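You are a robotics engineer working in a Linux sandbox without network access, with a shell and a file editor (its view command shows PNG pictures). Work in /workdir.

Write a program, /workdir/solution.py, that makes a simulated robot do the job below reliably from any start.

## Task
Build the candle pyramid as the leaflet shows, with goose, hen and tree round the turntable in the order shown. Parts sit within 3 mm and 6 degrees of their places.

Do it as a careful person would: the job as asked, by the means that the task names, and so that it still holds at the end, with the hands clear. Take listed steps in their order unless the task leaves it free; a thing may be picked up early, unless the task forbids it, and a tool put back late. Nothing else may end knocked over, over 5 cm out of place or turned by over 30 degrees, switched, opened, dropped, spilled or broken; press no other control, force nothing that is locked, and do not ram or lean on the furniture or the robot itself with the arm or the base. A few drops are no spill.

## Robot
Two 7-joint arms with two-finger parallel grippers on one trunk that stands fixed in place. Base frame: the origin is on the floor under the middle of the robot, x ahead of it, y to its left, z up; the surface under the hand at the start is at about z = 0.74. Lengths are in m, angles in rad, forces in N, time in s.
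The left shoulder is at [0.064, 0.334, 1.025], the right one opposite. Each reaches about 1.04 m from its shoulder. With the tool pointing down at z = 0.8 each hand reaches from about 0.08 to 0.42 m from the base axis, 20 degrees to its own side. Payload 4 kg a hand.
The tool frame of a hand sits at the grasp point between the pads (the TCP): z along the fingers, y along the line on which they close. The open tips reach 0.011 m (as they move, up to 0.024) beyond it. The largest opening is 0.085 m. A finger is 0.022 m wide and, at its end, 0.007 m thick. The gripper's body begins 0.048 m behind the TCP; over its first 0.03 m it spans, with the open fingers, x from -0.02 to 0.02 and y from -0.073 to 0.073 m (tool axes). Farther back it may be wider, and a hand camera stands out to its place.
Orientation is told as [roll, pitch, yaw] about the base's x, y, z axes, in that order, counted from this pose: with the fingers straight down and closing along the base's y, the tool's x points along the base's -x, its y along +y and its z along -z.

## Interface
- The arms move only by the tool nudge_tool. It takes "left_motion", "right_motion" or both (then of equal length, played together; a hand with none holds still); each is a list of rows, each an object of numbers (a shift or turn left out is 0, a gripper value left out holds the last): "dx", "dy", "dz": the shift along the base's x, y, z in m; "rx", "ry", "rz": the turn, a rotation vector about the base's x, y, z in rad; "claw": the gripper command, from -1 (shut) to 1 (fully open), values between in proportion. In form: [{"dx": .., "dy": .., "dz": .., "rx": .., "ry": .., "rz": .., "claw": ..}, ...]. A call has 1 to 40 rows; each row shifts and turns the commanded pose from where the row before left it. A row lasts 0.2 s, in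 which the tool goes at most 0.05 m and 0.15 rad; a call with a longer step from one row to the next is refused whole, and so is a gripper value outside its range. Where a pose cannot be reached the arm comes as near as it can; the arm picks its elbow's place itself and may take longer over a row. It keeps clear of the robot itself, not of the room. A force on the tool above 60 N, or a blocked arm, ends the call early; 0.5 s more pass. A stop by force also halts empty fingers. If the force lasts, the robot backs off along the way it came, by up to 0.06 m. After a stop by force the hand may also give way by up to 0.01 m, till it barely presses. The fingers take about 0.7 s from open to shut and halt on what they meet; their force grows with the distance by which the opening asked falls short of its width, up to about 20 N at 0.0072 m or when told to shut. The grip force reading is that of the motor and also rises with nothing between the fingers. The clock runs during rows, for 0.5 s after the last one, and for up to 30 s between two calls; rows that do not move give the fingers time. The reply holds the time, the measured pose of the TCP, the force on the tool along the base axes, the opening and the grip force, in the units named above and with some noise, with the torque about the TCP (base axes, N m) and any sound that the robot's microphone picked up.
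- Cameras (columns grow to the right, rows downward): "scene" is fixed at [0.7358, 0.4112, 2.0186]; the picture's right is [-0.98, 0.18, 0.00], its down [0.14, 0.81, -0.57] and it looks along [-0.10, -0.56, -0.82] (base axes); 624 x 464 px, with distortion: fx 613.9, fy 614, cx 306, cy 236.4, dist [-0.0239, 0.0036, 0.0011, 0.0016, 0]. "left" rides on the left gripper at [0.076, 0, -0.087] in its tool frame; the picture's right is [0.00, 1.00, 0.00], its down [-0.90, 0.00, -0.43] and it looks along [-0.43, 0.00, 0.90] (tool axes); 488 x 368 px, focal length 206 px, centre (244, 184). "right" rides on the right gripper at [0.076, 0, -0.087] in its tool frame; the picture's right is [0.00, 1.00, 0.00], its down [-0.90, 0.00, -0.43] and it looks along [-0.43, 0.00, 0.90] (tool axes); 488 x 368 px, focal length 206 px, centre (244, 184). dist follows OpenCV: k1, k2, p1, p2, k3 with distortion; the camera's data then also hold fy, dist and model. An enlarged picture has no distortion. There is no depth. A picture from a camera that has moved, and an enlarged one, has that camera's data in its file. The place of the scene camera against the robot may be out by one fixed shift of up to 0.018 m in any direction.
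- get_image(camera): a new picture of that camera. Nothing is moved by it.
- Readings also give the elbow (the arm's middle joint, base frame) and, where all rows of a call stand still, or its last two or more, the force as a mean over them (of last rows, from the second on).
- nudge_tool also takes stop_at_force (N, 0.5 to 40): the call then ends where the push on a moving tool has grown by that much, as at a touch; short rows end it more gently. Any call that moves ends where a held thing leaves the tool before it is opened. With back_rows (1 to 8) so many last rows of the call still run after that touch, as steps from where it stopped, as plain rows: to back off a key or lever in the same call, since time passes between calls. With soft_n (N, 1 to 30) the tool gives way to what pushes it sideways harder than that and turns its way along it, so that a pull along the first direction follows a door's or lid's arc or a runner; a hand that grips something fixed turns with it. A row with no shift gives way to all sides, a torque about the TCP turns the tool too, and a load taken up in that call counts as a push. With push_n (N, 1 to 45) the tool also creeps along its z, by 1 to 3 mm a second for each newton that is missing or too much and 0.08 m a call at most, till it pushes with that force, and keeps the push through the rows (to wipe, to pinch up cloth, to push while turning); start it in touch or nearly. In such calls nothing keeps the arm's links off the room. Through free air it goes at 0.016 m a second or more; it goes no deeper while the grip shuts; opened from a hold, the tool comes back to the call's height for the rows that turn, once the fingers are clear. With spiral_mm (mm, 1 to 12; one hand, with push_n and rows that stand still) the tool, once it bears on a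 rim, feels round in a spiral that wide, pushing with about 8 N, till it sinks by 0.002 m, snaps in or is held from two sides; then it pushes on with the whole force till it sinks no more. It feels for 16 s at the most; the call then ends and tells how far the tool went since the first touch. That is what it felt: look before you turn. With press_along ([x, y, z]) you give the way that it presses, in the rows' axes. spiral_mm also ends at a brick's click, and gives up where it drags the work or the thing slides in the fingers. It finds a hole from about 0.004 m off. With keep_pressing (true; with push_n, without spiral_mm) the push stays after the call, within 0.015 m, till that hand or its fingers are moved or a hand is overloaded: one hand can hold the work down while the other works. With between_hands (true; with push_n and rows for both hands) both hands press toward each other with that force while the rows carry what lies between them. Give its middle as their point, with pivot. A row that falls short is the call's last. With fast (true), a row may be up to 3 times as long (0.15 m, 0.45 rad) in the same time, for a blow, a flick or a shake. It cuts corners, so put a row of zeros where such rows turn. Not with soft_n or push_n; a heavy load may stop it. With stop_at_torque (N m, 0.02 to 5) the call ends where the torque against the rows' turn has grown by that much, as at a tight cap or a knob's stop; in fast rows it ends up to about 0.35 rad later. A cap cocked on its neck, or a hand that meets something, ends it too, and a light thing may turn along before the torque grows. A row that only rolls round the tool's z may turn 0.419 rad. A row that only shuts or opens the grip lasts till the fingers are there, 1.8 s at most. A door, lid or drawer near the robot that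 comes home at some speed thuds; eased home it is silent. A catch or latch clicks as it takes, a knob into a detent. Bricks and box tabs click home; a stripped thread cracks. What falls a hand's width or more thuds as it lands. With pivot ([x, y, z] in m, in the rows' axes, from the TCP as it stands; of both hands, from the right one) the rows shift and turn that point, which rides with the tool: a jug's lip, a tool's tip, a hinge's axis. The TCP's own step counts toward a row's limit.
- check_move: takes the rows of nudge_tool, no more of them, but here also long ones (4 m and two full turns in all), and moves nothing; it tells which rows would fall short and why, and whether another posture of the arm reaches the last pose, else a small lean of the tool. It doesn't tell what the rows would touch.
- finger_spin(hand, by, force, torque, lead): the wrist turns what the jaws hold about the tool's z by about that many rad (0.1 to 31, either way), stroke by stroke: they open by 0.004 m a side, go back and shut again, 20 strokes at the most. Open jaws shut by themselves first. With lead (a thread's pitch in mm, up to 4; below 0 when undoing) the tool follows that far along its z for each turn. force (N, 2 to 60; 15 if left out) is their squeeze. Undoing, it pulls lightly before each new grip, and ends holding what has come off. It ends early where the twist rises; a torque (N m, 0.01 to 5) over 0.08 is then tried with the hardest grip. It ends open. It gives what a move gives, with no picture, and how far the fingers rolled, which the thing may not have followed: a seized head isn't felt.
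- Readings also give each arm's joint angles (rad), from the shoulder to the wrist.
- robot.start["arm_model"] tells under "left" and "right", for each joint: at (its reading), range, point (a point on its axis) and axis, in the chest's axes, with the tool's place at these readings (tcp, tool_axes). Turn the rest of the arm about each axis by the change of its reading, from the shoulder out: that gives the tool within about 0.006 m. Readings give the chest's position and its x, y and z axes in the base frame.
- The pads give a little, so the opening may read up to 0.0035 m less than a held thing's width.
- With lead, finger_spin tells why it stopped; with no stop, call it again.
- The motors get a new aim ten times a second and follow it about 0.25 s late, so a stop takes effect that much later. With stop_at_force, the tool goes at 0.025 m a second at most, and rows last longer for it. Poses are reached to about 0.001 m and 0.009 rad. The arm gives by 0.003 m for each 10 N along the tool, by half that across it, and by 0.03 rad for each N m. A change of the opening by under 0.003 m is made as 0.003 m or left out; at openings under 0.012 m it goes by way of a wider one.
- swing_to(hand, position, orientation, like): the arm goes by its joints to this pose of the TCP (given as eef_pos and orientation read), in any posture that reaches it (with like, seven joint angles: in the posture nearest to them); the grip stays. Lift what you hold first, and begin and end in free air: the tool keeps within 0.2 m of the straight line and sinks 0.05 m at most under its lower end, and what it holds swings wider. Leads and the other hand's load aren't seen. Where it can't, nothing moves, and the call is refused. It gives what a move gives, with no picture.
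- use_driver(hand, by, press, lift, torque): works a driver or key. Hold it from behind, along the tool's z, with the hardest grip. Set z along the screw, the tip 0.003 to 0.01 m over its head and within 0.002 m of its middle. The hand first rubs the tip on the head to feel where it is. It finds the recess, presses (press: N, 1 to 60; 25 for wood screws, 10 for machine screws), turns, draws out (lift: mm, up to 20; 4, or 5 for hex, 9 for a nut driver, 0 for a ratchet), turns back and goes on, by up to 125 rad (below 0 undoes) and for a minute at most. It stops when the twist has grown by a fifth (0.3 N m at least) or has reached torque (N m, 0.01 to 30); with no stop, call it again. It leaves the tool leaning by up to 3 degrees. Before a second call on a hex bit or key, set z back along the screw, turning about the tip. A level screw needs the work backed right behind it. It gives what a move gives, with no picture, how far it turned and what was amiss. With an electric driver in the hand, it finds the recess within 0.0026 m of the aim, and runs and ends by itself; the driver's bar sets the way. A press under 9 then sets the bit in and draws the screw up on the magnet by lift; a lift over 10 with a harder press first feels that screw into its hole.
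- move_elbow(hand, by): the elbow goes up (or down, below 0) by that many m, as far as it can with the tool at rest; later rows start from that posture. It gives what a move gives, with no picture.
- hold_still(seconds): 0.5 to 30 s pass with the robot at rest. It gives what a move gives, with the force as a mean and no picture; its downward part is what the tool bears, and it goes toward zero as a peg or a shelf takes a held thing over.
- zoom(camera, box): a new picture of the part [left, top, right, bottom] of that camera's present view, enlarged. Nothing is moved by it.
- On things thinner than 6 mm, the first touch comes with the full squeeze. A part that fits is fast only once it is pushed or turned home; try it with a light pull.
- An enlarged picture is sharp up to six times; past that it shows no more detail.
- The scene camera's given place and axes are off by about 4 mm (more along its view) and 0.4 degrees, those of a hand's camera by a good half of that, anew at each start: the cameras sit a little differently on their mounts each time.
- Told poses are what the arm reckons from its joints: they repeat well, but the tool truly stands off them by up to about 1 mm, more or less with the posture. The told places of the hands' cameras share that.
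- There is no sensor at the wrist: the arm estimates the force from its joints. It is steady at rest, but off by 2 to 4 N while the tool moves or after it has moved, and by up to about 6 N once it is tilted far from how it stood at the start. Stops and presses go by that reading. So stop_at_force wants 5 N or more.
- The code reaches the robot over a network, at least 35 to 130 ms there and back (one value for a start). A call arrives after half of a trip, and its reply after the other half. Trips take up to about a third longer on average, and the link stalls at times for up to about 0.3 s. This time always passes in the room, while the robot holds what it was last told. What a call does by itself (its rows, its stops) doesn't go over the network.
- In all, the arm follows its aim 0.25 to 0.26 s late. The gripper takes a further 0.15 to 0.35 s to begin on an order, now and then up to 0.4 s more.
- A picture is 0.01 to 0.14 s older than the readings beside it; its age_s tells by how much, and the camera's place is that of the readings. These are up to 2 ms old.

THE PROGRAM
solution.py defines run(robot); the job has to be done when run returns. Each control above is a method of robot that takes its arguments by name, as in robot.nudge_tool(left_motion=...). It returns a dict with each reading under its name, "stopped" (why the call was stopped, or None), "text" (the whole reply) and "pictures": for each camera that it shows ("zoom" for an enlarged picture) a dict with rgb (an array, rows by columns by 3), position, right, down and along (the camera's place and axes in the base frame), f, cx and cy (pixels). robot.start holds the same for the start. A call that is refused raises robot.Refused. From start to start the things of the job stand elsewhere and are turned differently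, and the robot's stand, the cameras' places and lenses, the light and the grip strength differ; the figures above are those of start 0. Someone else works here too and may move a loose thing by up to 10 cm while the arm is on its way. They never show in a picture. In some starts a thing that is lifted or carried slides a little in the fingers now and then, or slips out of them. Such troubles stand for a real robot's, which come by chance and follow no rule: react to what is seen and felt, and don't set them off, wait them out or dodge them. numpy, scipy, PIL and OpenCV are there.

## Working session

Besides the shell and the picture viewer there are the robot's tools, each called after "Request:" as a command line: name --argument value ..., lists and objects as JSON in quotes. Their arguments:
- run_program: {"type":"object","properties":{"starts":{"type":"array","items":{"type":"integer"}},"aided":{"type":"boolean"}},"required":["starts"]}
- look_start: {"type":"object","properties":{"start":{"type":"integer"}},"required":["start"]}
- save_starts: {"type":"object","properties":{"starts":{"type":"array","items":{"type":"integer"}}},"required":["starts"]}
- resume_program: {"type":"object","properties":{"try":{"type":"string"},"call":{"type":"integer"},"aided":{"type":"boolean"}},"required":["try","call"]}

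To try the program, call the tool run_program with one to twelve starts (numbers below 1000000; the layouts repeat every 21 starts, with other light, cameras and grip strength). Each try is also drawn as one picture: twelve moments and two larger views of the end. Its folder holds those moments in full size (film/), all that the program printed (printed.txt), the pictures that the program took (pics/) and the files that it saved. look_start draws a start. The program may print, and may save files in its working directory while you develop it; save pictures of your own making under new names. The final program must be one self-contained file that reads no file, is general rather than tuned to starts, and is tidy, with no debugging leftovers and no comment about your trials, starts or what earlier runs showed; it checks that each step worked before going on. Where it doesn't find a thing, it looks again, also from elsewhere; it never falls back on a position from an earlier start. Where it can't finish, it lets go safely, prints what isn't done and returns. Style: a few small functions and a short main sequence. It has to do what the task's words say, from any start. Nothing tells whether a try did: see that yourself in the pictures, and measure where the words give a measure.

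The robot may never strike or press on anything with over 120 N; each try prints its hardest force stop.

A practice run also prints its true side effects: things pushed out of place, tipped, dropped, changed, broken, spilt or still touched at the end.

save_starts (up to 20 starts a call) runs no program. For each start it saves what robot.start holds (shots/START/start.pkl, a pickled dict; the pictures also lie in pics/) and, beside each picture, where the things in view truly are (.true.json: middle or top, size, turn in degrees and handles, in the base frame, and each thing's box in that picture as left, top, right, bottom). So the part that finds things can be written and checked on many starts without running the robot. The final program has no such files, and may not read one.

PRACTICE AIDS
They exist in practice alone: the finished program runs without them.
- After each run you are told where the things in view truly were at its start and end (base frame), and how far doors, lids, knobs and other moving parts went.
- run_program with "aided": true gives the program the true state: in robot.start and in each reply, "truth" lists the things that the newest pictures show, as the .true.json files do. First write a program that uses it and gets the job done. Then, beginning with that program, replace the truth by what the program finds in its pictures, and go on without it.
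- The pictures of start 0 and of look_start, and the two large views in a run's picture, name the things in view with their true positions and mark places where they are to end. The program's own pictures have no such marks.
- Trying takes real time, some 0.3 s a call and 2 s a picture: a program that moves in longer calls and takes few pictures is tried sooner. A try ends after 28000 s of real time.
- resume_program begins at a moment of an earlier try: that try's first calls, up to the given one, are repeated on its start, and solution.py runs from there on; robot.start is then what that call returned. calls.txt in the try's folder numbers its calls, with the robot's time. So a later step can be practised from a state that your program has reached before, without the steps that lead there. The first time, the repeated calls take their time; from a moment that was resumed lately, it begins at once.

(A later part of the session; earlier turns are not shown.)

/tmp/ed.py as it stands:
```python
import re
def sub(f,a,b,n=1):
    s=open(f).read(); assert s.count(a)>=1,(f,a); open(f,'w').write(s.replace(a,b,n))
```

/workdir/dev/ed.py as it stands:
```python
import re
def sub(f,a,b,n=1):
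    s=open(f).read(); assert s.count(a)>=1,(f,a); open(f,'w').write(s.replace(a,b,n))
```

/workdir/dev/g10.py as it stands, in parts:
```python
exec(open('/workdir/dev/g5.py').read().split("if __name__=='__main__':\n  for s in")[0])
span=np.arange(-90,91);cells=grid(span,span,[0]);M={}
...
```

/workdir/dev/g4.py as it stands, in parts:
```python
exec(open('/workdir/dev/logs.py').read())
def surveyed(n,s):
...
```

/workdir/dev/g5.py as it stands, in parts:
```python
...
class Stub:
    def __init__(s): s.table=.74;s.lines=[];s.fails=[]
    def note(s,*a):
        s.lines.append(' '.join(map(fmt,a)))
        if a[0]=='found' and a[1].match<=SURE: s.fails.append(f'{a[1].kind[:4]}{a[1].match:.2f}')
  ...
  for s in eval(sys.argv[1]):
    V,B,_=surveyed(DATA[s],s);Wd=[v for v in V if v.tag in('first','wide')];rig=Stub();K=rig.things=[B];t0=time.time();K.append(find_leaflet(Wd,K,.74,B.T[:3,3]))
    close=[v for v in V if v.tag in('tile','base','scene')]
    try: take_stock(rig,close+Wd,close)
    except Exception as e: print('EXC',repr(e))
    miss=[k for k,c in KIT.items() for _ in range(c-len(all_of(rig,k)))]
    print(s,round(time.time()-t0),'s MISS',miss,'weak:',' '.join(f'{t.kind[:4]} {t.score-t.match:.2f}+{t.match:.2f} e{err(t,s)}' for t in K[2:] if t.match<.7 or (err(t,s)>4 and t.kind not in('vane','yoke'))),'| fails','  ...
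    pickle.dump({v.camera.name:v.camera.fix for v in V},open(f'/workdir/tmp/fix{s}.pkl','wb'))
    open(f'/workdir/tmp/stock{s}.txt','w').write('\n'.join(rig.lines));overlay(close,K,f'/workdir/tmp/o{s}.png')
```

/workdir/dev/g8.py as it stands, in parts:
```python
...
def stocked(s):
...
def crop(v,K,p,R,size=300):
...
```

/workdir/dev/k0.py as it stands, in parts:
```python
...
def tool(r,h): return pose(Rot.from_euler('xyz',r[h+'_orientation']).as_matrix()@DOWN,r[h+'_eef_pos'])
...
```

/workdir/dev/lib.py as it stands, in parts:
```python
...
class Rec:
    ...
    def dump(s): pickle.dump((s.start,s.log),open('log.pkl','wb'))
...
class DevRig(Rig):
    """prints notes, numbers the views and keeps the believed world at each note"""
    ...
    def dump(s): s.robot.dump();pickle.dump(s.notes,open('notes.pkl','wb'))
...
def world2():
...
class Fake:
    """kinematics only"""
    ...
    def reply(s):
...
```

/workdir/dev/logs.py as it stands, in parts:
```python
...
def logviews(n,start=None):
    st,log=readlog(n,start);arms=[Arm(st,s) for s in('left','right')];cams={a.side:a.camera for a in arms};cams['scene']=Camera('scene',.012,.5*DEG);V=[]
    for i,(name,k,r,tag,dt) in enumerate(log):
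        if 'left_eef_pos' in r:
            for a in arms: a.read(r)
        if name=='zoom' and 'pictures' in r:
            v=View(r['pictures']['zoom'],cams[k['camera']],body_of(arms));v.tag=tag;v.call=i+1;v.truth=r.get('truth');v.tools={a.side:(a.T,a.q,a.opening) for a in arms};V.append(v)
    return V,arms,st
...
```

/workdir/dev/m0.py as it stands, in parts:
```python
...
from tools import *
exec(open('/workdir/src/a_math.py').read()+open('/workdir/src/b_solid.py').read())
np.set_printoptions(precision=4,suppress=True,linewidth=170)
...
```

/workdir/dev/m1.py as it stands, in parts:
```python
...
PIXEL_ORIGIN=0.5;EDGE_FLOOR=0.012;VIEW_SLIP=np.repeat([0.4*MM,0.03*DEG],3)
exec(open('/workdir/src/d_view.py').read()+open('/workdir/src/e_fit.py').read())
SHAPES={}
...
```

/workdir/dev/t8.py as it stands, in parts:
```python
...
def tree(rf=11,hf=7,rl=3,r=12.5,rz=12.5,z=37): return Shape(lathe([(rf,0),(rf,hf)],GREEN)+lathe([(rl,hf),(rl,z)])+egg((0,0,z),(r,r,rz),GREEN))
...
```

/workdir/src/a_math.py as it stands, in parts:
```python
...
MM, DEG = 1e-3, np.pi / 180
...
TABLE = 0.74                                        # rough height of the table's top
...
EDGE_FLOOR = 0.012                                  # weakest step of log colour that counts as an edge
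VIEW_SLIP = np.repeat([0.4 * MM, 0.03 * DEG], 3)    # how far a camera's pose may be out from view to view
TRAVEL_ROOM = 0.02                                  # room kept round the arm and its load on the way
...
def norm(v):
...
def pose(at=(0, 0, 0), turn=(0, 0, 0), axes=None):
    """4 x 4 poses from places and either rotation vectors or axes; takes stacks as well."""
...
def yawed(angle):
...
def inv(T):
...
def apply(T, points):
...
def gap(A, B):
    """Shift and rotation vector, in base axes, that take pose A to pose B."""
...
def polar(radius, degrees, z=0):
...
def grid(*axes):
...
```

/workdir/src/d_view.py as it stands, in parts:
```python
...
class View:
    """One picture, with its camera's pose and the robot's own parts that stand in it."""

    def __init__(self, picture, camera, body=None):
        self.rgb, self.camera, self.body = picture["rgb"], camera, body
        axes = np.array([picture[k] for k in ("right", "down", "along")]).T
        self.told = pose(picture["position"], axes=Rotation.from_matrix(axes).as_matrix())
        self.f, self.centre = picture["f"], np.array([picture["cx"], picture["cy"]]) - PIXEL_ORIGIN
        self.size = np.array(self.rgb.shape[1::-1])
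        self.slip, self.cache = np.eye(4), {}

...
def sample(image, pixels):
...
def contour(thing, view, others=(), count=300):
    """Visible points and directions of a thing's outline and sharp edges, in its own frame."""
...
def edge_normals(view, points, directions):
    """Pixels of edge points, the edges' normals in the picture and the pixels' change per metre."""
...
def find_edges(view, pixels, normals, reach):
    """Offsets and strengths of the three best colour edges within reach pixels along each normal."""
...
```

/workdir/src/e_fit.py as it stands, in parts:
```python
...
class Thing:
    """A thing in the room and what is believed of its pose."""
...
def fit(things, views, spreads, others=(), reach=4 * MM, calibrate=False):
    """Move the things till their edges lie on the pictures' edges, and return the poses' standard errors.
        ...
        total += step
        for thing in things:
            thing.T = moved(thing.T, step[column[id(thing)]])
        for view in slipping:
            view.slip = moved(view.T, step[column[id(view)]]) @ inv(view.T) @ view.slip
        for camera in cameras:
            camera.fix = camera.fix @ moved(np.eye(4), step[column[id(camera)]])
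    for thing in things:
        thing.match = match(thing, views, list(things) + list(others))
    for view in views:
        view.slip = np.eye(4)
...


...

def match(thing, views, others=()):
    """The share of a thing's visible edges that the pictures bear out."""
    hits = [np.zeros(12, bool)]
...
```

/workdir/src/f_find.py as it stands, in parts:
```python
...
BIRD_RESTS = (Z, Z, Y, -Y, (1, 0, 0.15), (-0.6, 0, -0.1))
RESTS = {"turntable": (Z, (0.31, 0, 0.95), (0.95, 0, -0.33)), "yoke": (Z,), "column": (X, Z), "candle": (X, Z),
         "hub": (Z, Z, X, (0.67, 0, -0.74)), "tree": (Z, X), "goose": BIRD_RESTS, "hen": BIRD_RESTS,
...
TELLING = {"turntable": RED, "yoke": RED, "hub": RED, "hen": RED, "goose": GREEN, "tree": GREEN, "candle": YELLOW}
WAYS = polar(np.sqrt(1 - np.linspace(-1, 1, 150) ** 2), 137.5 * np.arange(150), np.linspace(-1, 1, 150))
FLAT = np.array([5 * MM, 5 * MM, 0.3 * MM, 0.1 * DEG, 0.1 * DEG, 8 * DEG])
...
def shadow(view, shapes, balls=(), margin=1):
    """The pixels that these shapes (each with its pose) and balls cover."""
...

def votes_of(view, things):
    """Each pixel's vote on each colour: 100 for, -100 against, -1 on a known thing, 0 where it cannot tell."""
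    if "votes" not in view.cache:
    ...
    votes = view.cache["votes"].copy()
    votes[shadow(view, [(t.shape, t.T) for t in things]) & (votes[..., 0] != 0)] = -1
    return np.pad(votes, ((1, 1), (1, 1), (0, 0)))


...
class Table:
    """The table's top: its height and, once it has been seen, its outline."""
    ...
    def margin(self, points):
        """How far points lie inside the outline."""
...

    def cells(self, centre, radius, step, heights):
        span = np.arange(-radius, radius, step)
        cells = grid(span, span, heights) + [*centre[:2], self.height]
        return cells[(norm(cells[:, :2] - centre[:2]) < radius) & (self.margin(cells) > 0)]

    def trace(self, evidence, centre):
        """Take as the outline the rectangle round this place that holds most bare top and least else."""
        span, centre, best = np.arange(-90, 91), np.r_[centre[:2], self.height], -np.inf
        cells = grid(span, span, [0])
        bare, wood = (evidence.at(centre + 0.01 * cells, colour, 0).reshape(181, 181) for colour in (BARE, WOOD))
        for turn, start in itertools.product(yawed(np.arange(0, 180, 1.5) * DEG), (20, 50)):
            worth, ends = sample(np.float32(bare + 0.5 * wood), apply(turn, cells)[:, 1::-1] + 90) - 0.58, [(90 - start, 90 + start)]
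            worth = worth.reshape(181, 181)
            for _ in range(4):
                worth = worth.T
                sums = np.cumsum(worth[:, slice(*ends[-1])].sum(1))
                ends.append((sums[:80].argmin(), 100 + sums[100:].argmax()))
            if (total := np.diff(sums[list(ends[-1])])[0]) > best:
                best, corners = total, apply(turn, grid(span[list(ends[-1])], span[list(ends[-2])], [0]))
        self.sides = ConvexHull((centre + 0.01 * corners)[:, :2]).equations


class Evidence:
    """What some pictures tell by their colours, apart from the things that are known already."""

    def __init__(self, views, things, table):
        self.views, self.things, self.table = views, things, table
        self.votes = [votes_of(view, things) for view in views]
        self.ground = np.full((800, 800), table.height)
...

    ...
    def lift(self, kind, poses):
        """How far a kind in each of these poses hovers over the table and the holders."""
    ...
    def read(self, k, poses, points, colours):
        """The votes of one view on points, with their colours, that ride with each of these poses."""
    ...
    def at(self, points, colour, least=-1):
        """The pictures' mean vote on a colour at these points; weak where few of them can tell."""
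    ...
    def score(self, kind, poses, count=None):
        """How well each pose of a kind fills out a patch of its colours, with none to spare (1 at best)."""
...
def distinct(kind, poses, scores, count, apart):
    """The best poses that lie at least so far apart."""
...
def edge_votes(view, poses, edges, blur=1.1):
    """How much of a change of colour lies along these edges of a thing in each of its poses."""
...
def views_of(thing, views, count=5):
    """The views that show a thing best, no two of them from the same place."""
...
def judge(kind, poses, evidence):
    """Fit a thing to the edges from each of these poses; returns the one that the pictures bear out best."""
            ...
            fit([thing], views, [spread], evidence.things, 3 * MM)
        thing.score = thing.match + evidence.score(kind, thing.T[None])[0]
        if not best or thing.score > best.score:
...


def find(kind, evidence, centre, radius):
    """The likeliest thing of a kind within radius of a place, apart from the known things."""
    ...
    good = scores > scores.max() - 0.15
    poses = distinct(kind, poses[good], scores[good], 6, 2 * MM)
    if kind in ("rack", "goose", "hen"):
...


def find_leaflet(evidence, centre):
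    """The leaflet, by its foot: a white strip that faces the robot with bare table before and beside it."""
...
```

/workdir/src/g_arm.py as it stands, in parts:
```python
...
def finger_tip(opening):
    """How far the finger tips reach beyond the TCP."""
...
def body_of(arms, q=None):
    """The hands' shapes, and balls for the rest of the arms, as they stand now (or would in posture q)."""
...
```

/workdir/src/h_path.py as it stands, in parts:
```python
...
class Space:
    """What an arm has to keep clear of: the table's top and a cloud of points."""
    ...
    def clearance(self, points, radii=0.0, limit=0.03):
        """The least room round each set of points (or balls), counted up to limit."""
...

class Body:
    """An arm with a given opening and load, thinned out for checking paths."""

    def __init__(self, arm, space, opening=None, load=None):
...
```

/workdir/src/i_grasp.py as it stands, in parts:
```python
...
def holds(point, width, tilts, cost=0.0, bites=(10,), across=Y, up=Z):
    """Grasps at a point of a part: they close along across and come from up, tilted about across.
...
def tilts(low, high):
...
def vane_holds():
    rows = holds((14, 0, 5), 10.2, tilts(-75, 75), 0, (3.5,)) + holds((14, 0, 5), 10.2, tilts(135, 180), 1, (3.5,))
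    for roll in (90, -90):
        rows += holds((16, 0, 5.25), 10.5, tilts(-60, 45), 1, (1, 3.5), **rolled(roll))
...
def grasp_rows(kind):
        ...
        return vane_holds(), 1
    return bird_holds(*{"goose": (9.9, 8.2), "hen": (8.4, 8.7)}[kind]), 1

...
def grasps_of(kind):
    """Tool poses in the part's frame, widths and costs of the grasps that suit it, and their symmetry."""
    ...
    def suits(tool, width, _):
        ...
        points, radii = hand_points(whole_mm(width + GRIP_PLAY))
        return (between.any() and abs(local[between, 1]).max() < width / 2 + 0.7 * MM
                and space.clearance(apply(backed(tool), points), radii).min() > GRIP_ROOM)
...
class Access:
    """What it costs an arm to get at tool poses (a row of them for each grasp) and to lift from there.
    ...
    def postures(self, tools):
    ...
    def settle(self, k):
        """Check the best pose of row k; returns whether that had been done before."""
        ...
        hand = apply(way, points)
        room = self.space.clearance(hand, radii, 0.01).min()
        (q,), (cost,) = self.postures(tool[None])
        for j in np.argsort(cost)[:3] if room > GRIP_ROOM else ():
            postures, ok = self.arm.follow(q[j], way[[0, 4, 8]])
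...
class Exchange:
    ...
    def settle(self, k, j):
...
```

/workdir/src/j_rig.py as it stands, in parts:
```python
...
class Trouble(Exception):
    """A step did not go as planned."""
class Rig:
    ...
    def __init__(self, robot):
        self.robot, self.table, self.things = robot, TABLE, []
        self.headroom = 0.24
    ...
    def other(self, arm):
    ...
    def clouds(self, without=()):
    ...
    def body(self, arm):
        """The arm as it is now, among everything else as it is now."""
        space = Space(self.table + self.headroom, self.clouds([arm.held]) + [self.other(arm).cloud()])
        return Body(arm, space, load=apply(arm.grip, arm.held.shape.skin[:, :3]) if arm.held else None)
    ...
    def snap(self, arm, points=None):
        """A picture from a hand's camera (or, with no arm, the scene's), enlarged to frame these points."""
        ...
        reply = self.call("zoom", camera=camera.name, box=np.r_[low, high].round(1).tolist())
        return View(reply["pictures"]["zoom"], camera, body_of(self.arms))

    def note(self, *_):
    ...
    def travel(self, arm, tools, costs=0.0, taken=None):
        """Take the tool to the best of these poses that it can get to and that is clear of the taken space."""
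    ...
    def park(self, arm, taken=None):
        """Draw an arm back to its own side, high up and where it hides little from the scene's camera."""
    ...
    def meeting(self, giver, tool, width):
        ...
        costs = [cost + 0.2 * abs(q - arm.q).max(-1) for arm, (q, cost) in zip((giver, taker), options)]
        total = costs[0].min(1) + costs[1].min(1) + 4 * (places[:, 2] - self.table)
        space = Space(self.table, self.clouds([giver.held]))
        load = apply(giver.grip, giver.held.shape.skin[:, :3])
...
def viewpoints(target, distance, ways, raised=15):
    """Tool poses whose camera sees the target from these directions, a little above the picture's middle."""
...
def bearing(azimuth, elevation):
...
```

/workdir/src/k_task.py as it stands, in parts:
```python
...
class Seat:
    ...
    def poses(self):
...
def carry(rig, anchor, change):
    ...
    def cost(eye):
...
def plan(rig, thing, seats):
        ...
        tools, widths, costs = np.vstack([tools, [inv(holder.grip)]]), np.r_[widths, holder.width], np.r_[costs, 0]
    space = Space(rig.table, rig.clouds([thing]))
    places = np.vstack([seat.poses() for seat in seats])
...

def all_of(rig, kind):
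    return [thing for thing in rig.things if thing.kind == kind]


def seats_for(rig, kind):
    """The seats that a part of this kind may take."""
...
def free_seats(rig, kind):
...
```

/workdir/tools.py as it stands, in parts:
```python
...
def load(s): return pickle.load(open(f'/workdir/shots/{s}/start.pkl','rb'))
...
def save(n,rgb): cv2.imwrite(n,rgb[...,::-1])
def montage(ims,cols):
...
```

```bash
cd /workdir; cat > /tmp/e.py <<'E'
exec(open('/workdir/dev/ed.py').read())
f='/workdir/src/f_find.py'
a=open(f).read();i=a.index('    def trace(');j=a.index('class Evidence')
a=a[:i]+'''    def trace(self, evidence, centre):
        """Take as the outline the rectangle round this place that holds most bare top and least else."""
        span, centre, best = np.arange(-90, 91), np.r_[centre[:2], self.height], -np.inf
        cells = grid(span, span, [0])
        bare = np.float32(evidence.at(centre + 0.01 * cells, BARE) - 0.22).reshape(181, 181)
        for turn in yawed(np.arange(0, 180, 2) * DEG):
            worth, ends = sample(bare, apply(turn, cells)[:, 1::-1] + 90).reshape(181, 181), [[60, 120]]
            for _ in range(4):
                worth = worth.T
                sums = np.cumsum(worth[:, slice(*ends[-1])].sum(1))
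                ends.append([sums[:80].argmin(), 100 + sums[100:].argmax()])
            if (total := np.diff(sums[ends[-1]])[0]) > best:
                best, corners = total, apply(turn, grid(span[ends[-1]], span[ends[-2]], [0]))
        self.sides = ConvexHull((centre + 0.01 * corners)[:, :2]).equations


'''+a[j:]
open(f,'w').write(a)
sub(f,"& (self.margin(cells) > 0)]","& (self.margin(cells) > -0.01)]")
e='/workdir/src/e_fit.py'
sub(e,"        thing.match = match(thing, views, list(things) + list(others))","        thing.match = match(thing, views, list(things) + list(others))[0]")
a=open(e).read();i=a.index('def match(')
a=a[:i]+'''def match(thing, views, others=(), slack=0.35 * MM):
    """The shares of a thing's visible edges that the pictures bear out and belie; both are low if few are seen."""
    hits = [np.zeros(0, bool)]
    for view in views:
        edges = contour(thing, view, others)
        if len(edges):
            pixels, normals, pull = edge_normals(view, apply(thing.T, edges[:, :3]), edges[:, 3:] @ thing.T[:3, :3].T)
            span = max(1.0, slack * np.median(norm(pull)))
            offsets, strengths = find_edges(view, pixels, normals, 3 * span)
            hits.append(((abs(offsets) < span) & (strengths > 1.5 * EDGE_FLOOR)).any(1))
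    hits = np.concatenate(hits)
    return hits.sum() / (len(hits) + 12), (~hits).sum() / (len(hits) + 12)
'''
open(e,'w').write(a)
for g in('/workdir/src/j_rig.py','/workdir/src/k_task.py'):
    a=open(g).read();a=a.replace('robot, TABLE, []','robot, Table(), []').replace('self.table +','self.table.height +').replace('- self.table)','- self.table.height)').replace('Space(self.table,','Space(self.table.height,').replace('Space(rig.table,','Space(rig.table.height,');open(g,'w').write(a)
E
python3 /tmp/e.py
cat > src/l_survey.py <<'E'


# ---------------------------------------------------------------- the survey

KIT = {"stand": 1, "rack": 1, "yoke": 1, "turntable": 1, "hub": 1, "tree": 1, "hen": 1, "goose": 1, "block": 1,
       "tripod": 1, "column": 3, "candle": 3, "vane": 6}

# Where the holders keep their parts: kind of holder, kinds of part, poses in the holder's frame.
SLOTS = {"stand": (("column", "candle"), pose(grid((-30, 30), (-55, 0, 55), [14.2]) * MM)),
         "rack": (("vane",), pose(grid([0], np.arange(-2.5, 3) * 55, [33.6]) * MM, -3.2 * DEG * X))}


def all_of(rig, kind):
    return [thing for thing in rig.things if thing.kind == kind]


def missing(rig):
    return [kind for kind, count in KIT.items() if len(all_of(rig, kind)) < count]


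def look_from(rig, arm, target, side, elevation=58, distance=0.46):
    """Point a hand's camera at a place, from so many degrees to one side of its shoulder; False if it cannot."""
    azimuth = np.arctan2(*(arm.shoulder - target)[1::-1]) / DEG + side
    options = grid((0, -20, 20, -40, 40), (0, -12, 12, -24), (0, 0.08, 0.18))
    tools = [viewpoints(target, distance + c, bearing(azimuth + a, min(elevation + b, 85))) for a, b, c in options]
    try:
        rig.travel(arm, np.vstack(tools), np.repeat(abs(options) @ [0.02, 0.03, 5], len(tools[0])))
    except Trouble:
        return False
    return True


def inspect(rig, places, sides=(40, -40)):
    """Enlarged pictures of these places: by the nearer free hand from either side, then by the scene's camera."""
    views, free = [], [arm for arm in rig.arms if not arm.held]
    for arm in free:
        mine = [place for place in places if min(free, key=lambda a: norm(a.shoulder - place)) is arm]
        mine.sort(key=lambda place: abs(place[1]))
        for place, side in zip(mine + mine[-1:], itertools.cycle(sides)):
            if look_from(rig, arm, place, side):
                views += [rig.snap(arm, p + 0.17 * BALL * [1, 1, 0.5]) for p in places if norm(p - place) < 0.3]
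        rig.park(arm)
    return views + [rig.snap(None, place + 0.17 * BALL) for place in places]


def spots(rig, views):
    """The middles of the patches of table in which something of the kit's colours is still unexplained."""
    cells, evidence = rig.table.cells(rig.things[0].T[:3, 3], 0.8, 0.006, [0.012]), rig.evidence(views)
    votes = np.max([evidence.at(cells, colour) for colour in (WOOD, RED, GREEN)], 0)
    cells, found = cells[votes > min(0.35, 0.7 * votes.max())], []
    while len(cells) > 2 and len(found) < 8:
        patch = max(cKDTree(cells).query_ball_point(cells, 0.15), key=len)
        found.append((cells[patch].min(0) + cells[patch].max(0)) / 2)
        cells = np.delete(cells, patch, 0)
    return found


def fill_slots(rig, holder, views):
    """Add the parts that are seen standing in a holder."""
    kinds, slots = SLOTS[holder.kind]
    evidence = rig.evidence(views)
    for T in holder.T @ slots:
        wanted = [kind for kind in kinds if kind in missing(rig)]
        if wanted and all(norm(gap(T, other.T)[:3]) > 8 * MM for other in rig.things):
            thing = max((judge(kind, [T], evidence) for kind in wanted), key=lambda t: t.score)
            rig.note("slot", thing, thing.score, gap(T, thing.T))
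            if thing.match > SURE and norm(gap(T, thing.T)[:3]) < 4 * MM:
                rig.things.append(thing)


def take_stock(rig, views, centre, radius):
    """Add the missing things that the pictures show beyond doubt; holders also serve to correct the cameras."""
    def add(kind, sure):
        thing = find(kind, rig.evidence(views), centre, radius)
        rig.note("found", thing, thing.score - thing.match)
        rig.things += [thing] * bool(thing.match > sure)
        return thing.match > sure

    for _ in range(2):
        if any([add(kind, SURE - 0.15) for kind in missing(rig) if kind in SLOTS]):
            flat = rig.things[:1] + [thing for thing in rig.things if thing.kind in SLOTS]
            for reach in (7 * MM, 5 * MM, 3 * MM):
                fit(flat, [view for view in views if view.enlarged], [FLAT] * len(flat), rig.things, reach, calibrate=True)
            rig.note("calib", *flat, *[gap(np.eye(4), c.fix) for c in dict.fromkeys(v.camera for v in views)])
        for holder in [thing for thing in rig.things if thing.kind in SLOTS]:
            fill_slots(rig, holder, views)
        for kind in missing(rig):
            while kind not in SLOTS and kind in missing(rig) and add(kind, SURE):
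                pass


def search(rig, views, places, radius):
    """Look at these places, then wherever something is unexplained, till nothing of the kit is missing."""
    centre = np.mean(places, 0)
    for sides in ((40, -40), (0, 75), (-75, 20), (55, -20)):
        views = views + inspect(rig, places, sides)
        take_stock(rig, views, centre, radius)
        if not missing(rig):
            return
        views += [rig.snap(None, apply(rig.things[0].T, 0.65 * BALL * [1, 1, 0]))]
        places, centre, radius = spots(rig, views)[:4] or places, rig.things[0].T[:3, 3], 0.8


def align_scene(base, view):
    """Shift the scene camera so that it sees the base where the hands' cameras do."""
    shifts = grid(*[np.arange(-42, 43, 1.5) * MM] * 2, [0])
    shift = shifts[edge_votes(view, pose(shifts) @ base.T, contour(base, view, count=150), 1.6).argmax()]
    view.camera.fix = inv(view.told) @ pose(-shift) @ view.T
    fit([base], [view], [np.full(6, 1e-5)], reach=3 * MM, calibrate=True)


def find_base(rig):
    """Find the pyramid's base and correct the cameras on it; returns the pictures that were taken."""
    wide = [rig.snap(arm) for arm in (None, *rig.arms)]
    for azimuth in (0, 45, -45, 80, -80):
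        centre, close = find("base", rig.evidence(wide), 0.55 * X, 0.9).T[:3, 3] + 0.02 * Z, []
        scene = rig.snap(None, centre + 0.2 * BALL)
        for arm in rig.arms:
            for side in (-45, 45):
                if look_from(rig, arm, centre, side):
                    close.append(rig.snap(arm, centre + 0.17 * BALL))
                    wide.append(rig.snap(arm))
            rig.park(arm)
        base = find("base", rig.evidence(close or wide), centre, 0.16)
        fit([base], close, [FLAT], reach=6 * MM, calibrate=True)
        rig.note("base", base, close, base.T[:3, 3])
        if base.match > SURE:
            align_scene(base, scene)
            rig.things.append(base)
            return close + [scene] + wide
        for arm in rig.arms:
            arm.camera.fix = np.eye(4)
            if look_from(rig, arm, polar(0.75, azimuth, TABLE), 0):
                wide.append(rig.snap(arm))
            rig.park(arm)
    raise Trouble("the pyramid's base was not found")


def survey(rig):
    """Find the table, the leaflet and all of the kit, keeping high above them meanwhile."""
    for arm in rig.arms:
        rig.park(arm)
    views = find_base(rig)
    wide, centre = [view for view in views if not view.enlarged], rig.things[0].T[:3, 3]
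    rig.table.height = centre[2]
    rig.things.append(find_leaflet(rig.evidence(wide), centre))
    rig.table.trace(rig.evidence(wide), centre)
    search(rig, views, spots(rig, wide) or [centre], 0.75)
    rig.headroom = 0
E
cat > /tmp/e.py <<'E'
exec(open('/workdir/dev/ed.py').read())
sub('/workdir/src/a_math.py',"VIEW_SLIP =","SURE = 0.6                                          # share of a thing's edges that must be seen to believe in it\nVIEW_SLIP =")
j='/workdir/src/j_rig.py'
sub(j,"""        return View(reply["pictures"]["zoom"], camera, body_of(self.arms))
""","""        return View(reply["pictures"]["zoom"], camera, body_of(self.arms), points is not None)

    def evidence(self, views):
        return Evidence(views, self.things, self.table)
""")
d='/workdir/src/d_view.py'
sub(d,"""camera, body=None):
        self.rgb, self.camera, self.body = picture["rgb"], camera, body""","""camera, body=None, enlarged=False):
        self.rgb, self.camera, self.body, self.enlarged = picture["rgb"], camera, body, enlarged""")
k='/workdir/src/k_task.py'
sub(k,'''def all_of(rig, kind):
    return [thing for thing in rig.things if thing.kind == kind]


''','')
sub('/workdir/dev/logs.py',"body_of(arms));v.tag","body_of(arms),np.ptp(k['box'])<min(r['pictures']['zoom']['rgb'].shape[1],488)-1 or any(k['box'][:2]));v.tag")
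g='/workdir/dev/g5.py'
sub(g,"s.table=.74;s.lines","s.table=Table();s.lines")
sub(g,"    def note(s,*a):","    def evidence(s,V): return Evidence(V,s.things,s.table)\n    def note(s,*a):")
sub(g,"K.append(find_leaflet(Wd,K,.74,B.T[:3,3]))","K.append(find_leaflet(rig.evidence(Wd),B.T[:3,3]));rig.table.trace(rig.evidence(Wd),B.T[:3,3])")
sub(g,"take_stock(rig,close+Wd,close)","take_stock(rig,close+Wd,B.T[:3,3],.75)")
sub(g,"    pickle.dump({v.camera","    pickle.dump(rig.table.sides,open(f'/workdir/tmp/sides{s}.pkl','wb'));pickle.dump({v.camera")
E
python3 /tmp/e.py
export OPENBLAS_NUM_THREADS=1; (python3 dev/g5.py "[1,5,13,0,7,14,3,15,16]" > tmp/a.txt 2>&1 & python3 dev/g5.py "[4,6,8,9,10,11,12,17,18]" > tmp/b.txt 2>&1; wait); cat tmp/a.txt tmp/b.txt
```

```text
Still running in the background as job /tmp/bash_jobs.1000/b019cec64ce8 (pid 4027).
```

```bash
cd /workdir; cat /tmp/bash_jobs.1000/b019cec64ce8/std*
```

```text
1 78 s MISS [] weak:  | fails 
5 78 s MISS [] weak:  | fails 
13 64 s MISS [] weak:  | fails rack0.60
0 62 s MISS [] weak: rack 0.65+0.69 e0 colu 0.24+0.69 e1 | fails 
7 65 s MISS [] weak: colu 0.26+0.69 e1 | fails trip0.24 colu0.36
14 58 s MISS ['vane'] weak: stan 0.66+0.54 e0 rack 0.75+0.60 e0 colu 0.10+0.68 e3 colu 0.24+0.68 e2 cand 0.24+0.68 e2 tree 0.40+0.67 e1 goos 0.40+0.65 e1 vane 0.34+0.64 e141 | fails vane0.23 vane0.20
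3 81 s MISS [] weak: rack 0.66+0.69 e0 | fails 
15 84 s MISS [] weak:  | fails 
16 91 s MISS [] weak:  | fails 
4 91 s MISS [] weak:  | fails 
6 74 s MISS [] weak:  | fails 
8 85 s MISS [] weak: rack 0.68+0.68 e0 | fails 
9 65 s MISS [] weak:  | fails 
10 90 s MISS ['tripod', 'vane'] weak:  | fails trip0.21 vane0.35 trip0.17 vane0.30
11 67 s MISS [] weak: rack 0.70+0.68 e0 goos 0.67+0.68 e4 | fails 
12 99 s MISS [] weak:  | fails 
17 99 s MISS [] weak: rack 0.75+0.62 e0 | fails 
18 91 s MISS [] weak: rack 0.72+0.69 e0 | fails 
```

```bash
cd /workdir; grep calib tmp/stock{14,17,13,10}.txt; grep calib runs/011_start14/notes.txt; cat > dev/g11.py <<'E'
exec(open('/workdir/dev/g8.py').read().split("if __name__=='__main__':\n  ims")[0])
V,K=stocked(10);ims=[]
for p,R in (([.7,-.17,.76],.17),([.88,.36,.75],.17)):
    vs=views_of(Thing('hub',pose(p)),V,3);ims+=[crop(v,K,p,R,400) for v in vs]
save('/workdir/tmp/m.png',montage(ims,3))
E
python3 dev/g11.py
```

```text
tmp/stock14.txt:calib base(0.65) stand(0.54) rack(0.60) [13.1 11.8 -9.9 | 0.5 -0.4 0.3] [0.9 0.5 2.8 | 0.0 -0.0 0.1] [0.0 0.0 0.0 | 0.0 0.0 0.0]
tmp/stock17.txt:calib base(0.73) stand(0.72) rack(0.62) [-4.1 -0.5 -0.2 | 0.1 -0.4 -0.0] [-2.8 -0.5 3.7 | -0.1 -0.1 0.0] [-0.4 -0.7 -1.0 | -0.2 0.1 0.0]
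tmp/stock13.txt:calib base(0.80) stand(0.75) rack(0.72) [-10.2 5.8 -2.8 | 0.0 0.2 0.1] [1.1 -0.9 -4.5 | -0.2 0.2 0.3] [-0.3 2.8 -4.3 | -0.3 -0.1 -0.0]
tmp/stock10.txt:calib base(0.77) stand(0.76) rack(0.72) [5.8 7.0 -14.7 | 0.1 -0.2 0.3] [2.2 0.6 2.3 | 0.0 -0.0 -0.1] [0.4 2.8 4.1 | 0.3 0.1 0.3]
18 t=20 c=6 calib base(0.45) v4,6,8,10 [-1.0 -0.2 1.6 | -0.0 0.1 -0.1] [0.0 0.0 0.0 | 0.0 0.0 0.0] [5.6 7.9 -2.7 | 0.3 -0.1 -0.1]
```

View /workdir/tmp/m.png

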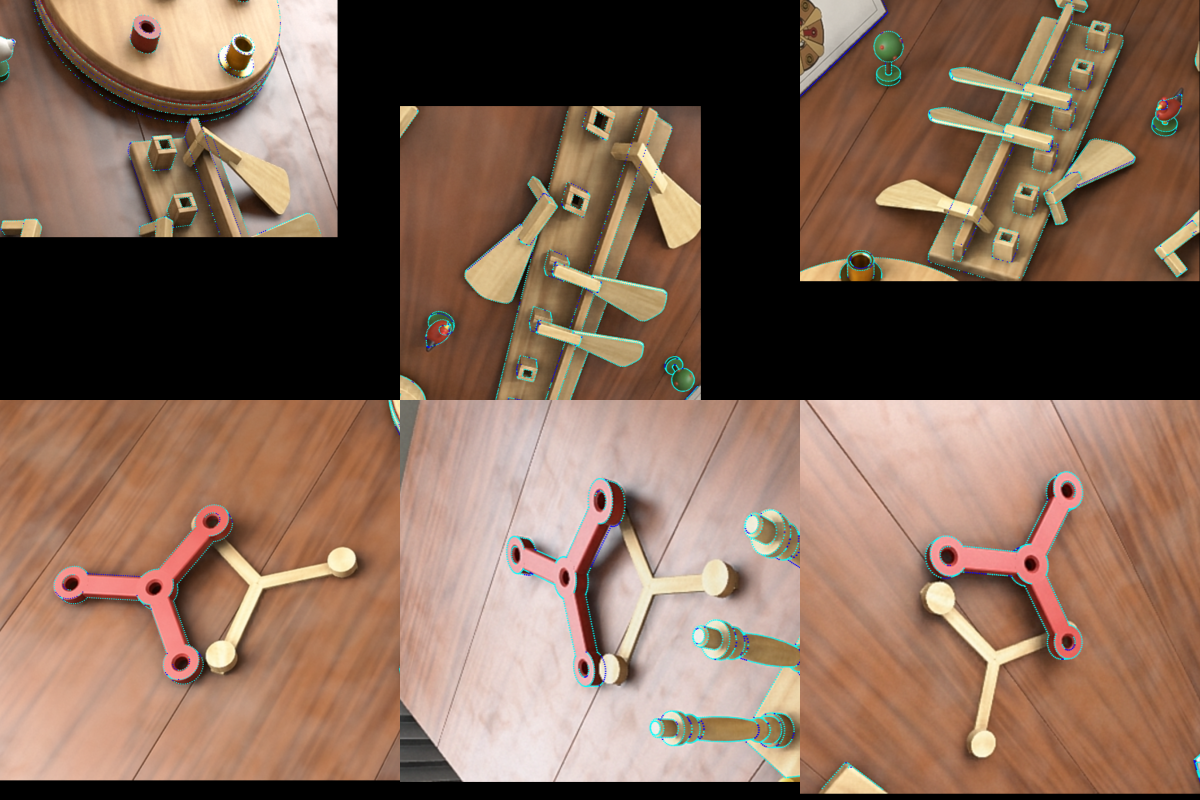

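```bash
cd /workdir; cat > dev/g12.py <<'E'
exec(open('/workdir/dev/g8.py').read().split("if __name__=='__main__':\n  ims")[0])
s=10;V,K=stocked(s);tb=Table();tb.sides=pickle.load(open(f'/workdir/tmp/sides{s}.pkl','rb'));ev=Evidence(V,K,tb);C=K[0].T[:3,3]
cells=tb.cells(C,.75,.0068,np.arange(.005,.055,.012));ch=ev.at(cells,WOOD,0)**4
key=np.round(cells[:,:2]/.1);u,i=np.unique(key,axis=0,return_inverse=True);w=np.bincount(i.ravel(),ch)/ch.sum()
print([(tuple(u[k]/10),round(w[k],2)) for k in np.argsort(-w)[:10]])
for kind,p in(('tripod',[.85,.33,.74]),('vane',[.75,-.145,.74])):
  for r in(.75,.75,.1,.1):
    t=find(kind,ev,np.array(p),r);print(kind,r,fmt(t),round(t.score-t.match,2),fmt(gap(np.eye(4),t.T)),t.T[2,:3].round(2),ev.lift(kind,t.T[None]))
E
python3 dev/g12.py
```

```text
[((np.float64(0.8), np.float64(-0.6)), np.float64(0.17)), ((np.float64(0.7), np.float64(-0.6)), np.float64(0.16)), ((np.float64(0.9), np.float64(-0.6)), np.float64(0.1)), ((np.float64(0.8), np.float64(-0.5)), np.float64(0.09)), ((np.float64(0.8), np.float64(-0.1)), np.float64(0.09)), ((np.float64(0.6), np.float64(-0.6)), np.float64(0.07)), ((np.float64(0.7), np.float64(-0.5)), np.float64(0.07)), ((np.float64(0.8), np.float64(-0.2)), np.float64(0.06)), ((np.float64(0.9), np.float64(-0.5)), np.float64(0.05)), ((np.float64(0.8), np.float64(0.3)), np.float64(0.04))]
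tripod 0.75 tripod(0.82) 0.38 [846.5 323.3 739.1 | 0.0 -0.0 -113.2] [0. 0. 1.] [-0.0009]
tripod 0.75 tripod(0.82) 0.37 [846.6 323.3 738.9 | -0.0 -0.2 -113.2] [0. 0. 1.] [-0.0013]
tripod 0.1 tripod(0.82) 0.38 [846.3 323.4 739.5 | -0.0 -0.0 -113.2] [0. 0. 1.] [-0.0006]
tripod 0.1 tripod(0.82) 0.38 [846.3 323.4 739.5 | -0.0 0.0 -113.2] [ 0. -0.  1.] [-0.0005]
vane 0.75 vane(0.76) 0.53 [711.0 -126.1 786.3 | 154.2 -20.8 -37.0] [-0.39  0.39 -0.84] [-0.0002]
vane 0.75 vane(0.83) 0.49 [706.2 -129.0 777.7 | -20.5 26.4 -14.8] [-0.39 -0.39  0.84] [-0.0005]
vane 0.1 vane(0.83) 0.49 [706.2 -129.0 777.7 | -20.5 26.4 -14.8] [-0.39 -0.39  0.84] [-0.0005]
vane 0.1 vane(0.83) 0.49 [706.2 -129.0 777.7 | -20.5 26.4 -14.8] [-0.39 -0.39  0.84] [-0.0005]
```

```bash
cd /workdir; cat > /tmp/e.py <<'E'
exec(open('/workdir/dev/ed.py').read())
f='/workdir/src/f_find.py'
sub(f,'''def votes_of(view, things):
    """Each pixel's vote on each colour: 100 for, -100 against, -1 on a known thing, 0 where it cannot tell."""''',
'''def votes_of(view, things, table):
    """Each pixel's vote on each colour: 100 for, -100 against, -1 on or behind what is known, 0 if it cannot tell."""''')
sub(f,"""    votes[shadow(view, [(t.shape, t.T) for t in things]) & (votes[..., 0] != 0)] = -1
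""","""    votes[shadow(view, [(t.shape, t.T) for t in things]) & (votes[..., 0] != 0)] = -1
    votes[(votes > 0) & table.missed(view)[..., None]] = -1
""")
sub(f,"    def cells(self, centre",'''    def missed(self, view):
        """The pixels that look past the table's edge."""
        pixels = grid(*[np.linspace(0, size - 1, 60) for size in view.size[::-1]])[:, ::-1]
        rays = np.c_[(pixels - view.centre) / view.f, np.ones(len(pixels))] @ view.T[:3, :3].T
        ground = view.T[:3, 3] + rays * (view.T[2, 3] - self.height) / np.maximum(-rays[:, 2:], 1e-3)
        return cv2.resize(self.margin(ground).reshape(60, 60), view.size.tolist()) < 0

    def cells(self, centre''')
sub(f,"votes_of(view, things) for","votes_of(view, things, table) for")
sub(f,"thing.match + evidence.score(kind, thing.T[None])[0]","thing.match + 0.5 * evidence.score(kind, thing.T[None])[0]")
a=open(f).read();i=a.index('    poses = distinct(kind, poses[good]');j=a.index('def find_leaflet')
a=a[:i]+'''    thing = judge(kind, distinct(kind, poses[good], scores[good], 6, 2 * MM), evidence)
    if kind in LOOKALIKES:
        middle, axis = LOOKALIKES[kind]
        flipped = judge(kind, [thing.T @ pose(middle * MM, np.pi * axis) @ pose(-middle * MM)], evidence)
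        thing = max(thing, flipped, key=lambda t: t.score)
    return thing


'''+a[j:]
open(f,'w').write(a)
sub(f,"WAYS = polar",'''# A point (mm) and an axis about which half a turn leaves a thing looking much the same.
LOOKALIKES = {"rack": (20 * X, Z), "goose": (Z, Z), "hen": (Z, Z), "vane": (5 * Z, X), "column": (65 * Z, X),
              "candle": (37 * Z, X)}
WAYS = polar''')
sub('/workdir/dev/g5.py','{t.score-t.match:.2f}+','')
E
python3 /tmp/e.py
export OPENBLAS_NUM_THREADS=1; (python3 dev/g5.py "[10,7,0]" > tmp/a.txt 2>&1 & python3 dev/g5.py "[11,3,14]" > tmp/b.txt 2>&1; wait); cat tmp/a.txt tmp/b.txt
cat > dev/lib2.py <<'E'
exec(open('/workdir/dev/lib.py').read())
def world(s):
    if s==2: return world2()
    return [Thing(*t) for t in pickle.load(open(f'/workdir/tmp/world{s}.pkl','rb'))]
def fake_rig(s):
    rig=DevRig(Fake(load(s)));rig.things=world(s);rig.headroom=0
    try: rig.table.sides=pickle.load(open(f'/workdir/tmp/sides{s}.pkl','rb'))
    except FileNotFoundError: pass
    return rig
E
cat dev/f1.py
```

```text
10 100 s MISS [] weak:  | fails 
7 65 s MISS [] weak: colu 0.69 e1 | fails 
0 69 s MISS [] weak: rack 0.69 e0 colu 0.69 e1 | fails bloc0.15
11 86 s MISS [] weak: rack 0.68 e0 goos 0.69 e3 | fails 
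3 98 s MISS [] weak: rack 0.69 e0 | fails 
14 72 s MISS ['vane'] weak: stan 0.54 e0 rack 0.60 e0 colu 0.70 e1 tree 0.67 e1 hen 0.69 e3 goos 0.65 e1 vane 0.64 e141 | fails colu0.34 vane0.56 vane0.35
exec(open('/workdir/dev/lib.py').read())
rec=Rec(Fake(load(2)));rig=DevRig(rec);rig.things=world2()
note=rig.note
rig.note=lambda *a: note(*a) if a[0] in('plan',) else None
for kind in STEPS:
    for t in all_of(rig,kind):
        t0=time.time()
        try:
            install(rig,t,free_seats(rig,kind));a=[a for a in rig.arms];print('   done',kind,round(time.time()-t0,1),'s')
        except Trouble as e:
            print('   FAIL',kind,e,round(time.time()-t0,1),'s')
            for a in rig.arms: a.held=None
            s=free_seats(rig,kind)[0];t.T=s.poses()[0];t.seat=s
```

```bash
cd /workdir; grep -h "closed" runs/010_start*/notes.txt | awk '{print $5,$6}' | sort -k2 -n | uniq | tr '\n' ';'; cat > /tmp/e.py <<'E'
exec(open('/workdir/dev/ed.py').read())
g='/workdir/src/i_grasp.py'
sub(g,"""    rows = holds((14, 0, 5), 10.2, tilts(-75, 75), 0, (3.5,)) + holds((14, 0, 5), 10.2, tilts(135, 180), 1, (3.5,))
""","""    rows = holds((14, 0, 5), 10.2, tilts(135, 180), 1, (3.5,))
    for x, bite in ((14, 3.5), (19, 2.5), (14, 0), (19, 0)):
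        rows += holds((x, 0, 5), 10.2, [t for t in tilts(-75, 75) if bite or abs(t) > 20], 0, (bite,))
""")
sub(g,'"goose": (9.9, 8.2)','"goose": (8.4, 8.2)')
sub(g,"""        room = self.space.clearance(hand, radii, 0.01).min()
        (q,), (cost,) = self.postures(tool[None])
""","""        room = 0 if self.space.between_fingers(tool, self.widths[k]) else self.space.clearance(hand, radii, 0.01).min()
        (q,), (cost,) = self.postures(tool[None])
""")
sub(g,"abs(local[between, 1]).max() < width / 2 + 0.7 * MM","abs(local[between, 1]).max() < width / 2 + (1.7 if kind == \"goose\" else 0.7) * MM")
h='/workdir/src/h_path.py'
sub(h,"""

class Body:""","""
    def between_fingers(self, tool, width):
        \"\"\"Whether anything lies in the space that the fingers sweep as they shut to this width.\"\"\"
        half = np.array([0.011, (width + GRIP_PLAY) / 2 + 0.007, 0.02])
        middle = tool @ pose((finger_tip(width) - half[2]) * Z)
        near = self.tree.data[self.tree.query_ball_point(middle[:3, 3], norm(half + 2 * MM))]
        return (abs(apply(inv(middle), near)) < half + 1.5 * MM).all(1).any()


class Body:""")
E
python3 /tmp/e.py
cat > dev/q1.py <<'E'
exec(open('/workdir/dev/lib2.py').read())
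def seat_all(rig,kinds):
    for k in kinds:
        for t in all_of(rig,k): s=free_seats(rig,k)[0];t.T=s.poses()[0];t.seat=s
def best(rig,t,seats):
    tools,widths,costs,turns=grasps_of(t.kind);sp=Space(.74,rig.clouds([t]));places=np.vstack([s.poses() for s in seats]);out=[]
    for arm in rig.arms:
        A=Access(arm,sp,places@tools[:,None],widths,Z*(seats[0].depth+HOVER),costs[:,None])
        while True:
            k=A.cost.min(1).argmin()
            if np.isinf(A.cost[k].min()) or A.settle(k): break
        out.append((A.cost[k].min(),widths[k]))
    c,w=min(out);return '--' if np.isinf(c) else f'{c:.1f}'+'b'*(w<.004)
for s in eval(sys.argv[1]):
    rig=fake_rig(s);seat_all(rig,('turntable','goose','hen','tree'));tt=all_of(rig,'turntable')[0];t0=time.time()
    R={k:[] for k in('hen','tree','vane')}
    for a in range(0,360,30):
        ch=tt.T@yawed(30*DEG)@inv(tt.T);tt.T=ch@tt.T;carry(rig,tt,ch)
        for k in('hen','tree'): t=all_of(rig,k)[0];R[k].append(best(rig,t,[t.seat]))
    seat_all(rig,('column','yoke','candle','hub','vane'));t=all_of(rig,'vane')[0]
    for a in range(0,360,30):
        ch=tt.T@yawed(30*DEG)@inv(tt.T);tt.T=ch@tt.T;carry(rig,tt,ch);R['vane'].append(best(rig,t,[t.seat]))
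    for k in R: print(s,k,' '.join(R[k]))
print(time.time()-t0,{k:len(grasps_of(k)[0]) for k in STEPS})
E
export OPENBLAS_NUM_THREADS=1; (python3 dev/q1.py "[13,17,1]" > tmp/a.txt 2>&1 & python3 dev/q1.py "[5,16,3]" > tmp/b.txt 2>&1; wait); cat tmp/a.txt tmp/b.txt
```

```text
0 0.0025;0.0023 0.0025;0.0024 0.0025;0.0075 0.008;0.0079 0.008;0.008 0.008;0.01 0.0102;0.0101 0.0102;0.0168 0.0102;0.0172 0.0102;0.0133 0.014;0.0137 0.014;0.0139 0.014;0.014 0.014;0.0144 0.0154;0.0149 0.0154;0.0152 0.0158;0.0156 0.0158;0.0161 0.01684;0.0168 0.01684;0.0179 0.018;0.018 0.018;0.0187 0.019;0.0163 0.0198;0.0164 0.0198;0.0268 0.0268;0.0269 0.0268;Traceback (most recent call last):
  File "/workdir/dev/q1.py", line 19, in <module>
    for k in('hen','tree'): t=all_of(rig,k)[0];R[k].append(best(rig,t,[t.seat]))
                                                           ~~~~^^^^^^^^^^^^^^^^
  File "/workdir/dev/q1.py", line 13, in best
    c,w=min(out);return '--' if np.isinf(c) else f'{c:.1f}'+'b'*(w<.004)
                                                            ~~~^^~~~~~~~
TypeError: can't multiply sequence by non-int of type 'numpy.bool'
Traceback (most recent call last):
  File "/workdir/dev/q1.py", line 19, in <module>
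    for k in('hen','tree'): t=all_of(rig,k)[0];R[k].append(best(rig,t,[t.seat]))
                                                           ~~~~^^^^^^^^^^^^^^^^
  File "/workdir/dev/q1.py", line 13, in best
    c,w=min(out);return '--' if np.isinf(c) else f'{c:.1f}'+'b'*(w<.004)
                                                            ~~~^^~~~~~~~
TypeError: can't multiply sequence by non-int of type 'numpy.bool'
```

```bash
cd /workdir; sed -i "s/'b'\*(w<.004)/'b'*int(w<.004)/" dev/q1.py; export OPENBLAS_NUM_THREADS=1; (python3 dev/q1.py "[13,17,1]" > tmp/a.txt 2>&1 & python3 dev/q1.py "[5,16,3]" > tmp/b.txt 2>&1; wait); cat tmp/a.txt tmp/b.txt
```

```text
13 hen -- -- -- 1.1 0.8 0.9 0.9 0.9 0.9 1.0 1.0 --
13 tree 0.1 0.1 0.1 0.1 0.2 0.3 0.4 0.7 0.3 0.2 0.1 0.1
13 vane 0.9 0.9 1.4b 1.5b -- -- -- 1.8b 1.5b 1.4b 1.4b 0.9
17 hen -- -- 1.3 1.1 0.9 0.9 0.9 0.9 0.9 0.9 1.0 --
17 tree 0.1 0.1 0.1 0.1 0.2 0.3 0.5 0.4 0.3 0.2 0.1 0.1
17 vane 0.7 0.7 1.4b 1.5b -- -- -- 1.8b 1.5b 1.4b 0.8 0.9
1 hen -- 1.7 1.2 0.9 0.9 0.9 0.9 0.9 0.8 0.8 1.0 1.0
1 tree 0.1 0.1 0.1 0.1 0.1 0.1 0.2 0.3 0.2 0.1 0.1 0.1
1 vane 0.7 0.7 0.7 0.8 1.5b -- -- 1.5b 1.5b 0.7 0.8 0.9
10.257867336273193 {'turntable': 46, 'goose': 80, 'hen': 96, 'tree': 62, 'column': 50, 'yoke': 96, 'candle': 70, 'hub': 36, 'vane': 100}
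5 hen 0.9 -- -- 1.2 1.0 0.9 0.9 0.9 1.0 0.9 0.8 0.8
5 tree 0.1 0.1 0.1 0.1 0.1 0.1 0.1 0.2 0.3 0.2 0.1 0.1
5 vane 0.8 0.8 0.7 0.7 0.7 0.9 -- -- 1.7b 1.5b 0.7 0.7
16 hen 1.1 1.1 0.9 0.9 0.9 0.9 1.0 0.9 0.9 0.8 1.1 --
16 tree 0.1 0.1 0.1 0.1 0.1 0.2 0.1 0.1 0.1 0.1 0.1 0.1
16 vane 0.7 0.7 0.7 1.0 -- -- 1.5b 0.7 0.7 0.7 0.7 0.8
3 hen -- -- 1.2 1.0 0.9 0.9 0.9 0.9 0.9 0.9 0.9 --
3 tree 0.1 0.1 0.1 0.1 0.1 0.1 0.3 0.3 0.3 0.1 0.1 0.1
3 vane 0.7 0.7 0.7 1.4b 1.5b -- -- 1.6b 1.5b 0.7 0.8 0.8
12.39299750328064 {'turntable': 46, 'goose': 80, 'hen': 96, 'tree': 62, 'column': 50, 'yoke': 96, 'candle': 70, 'hub': 36, 'vane': 100}
```

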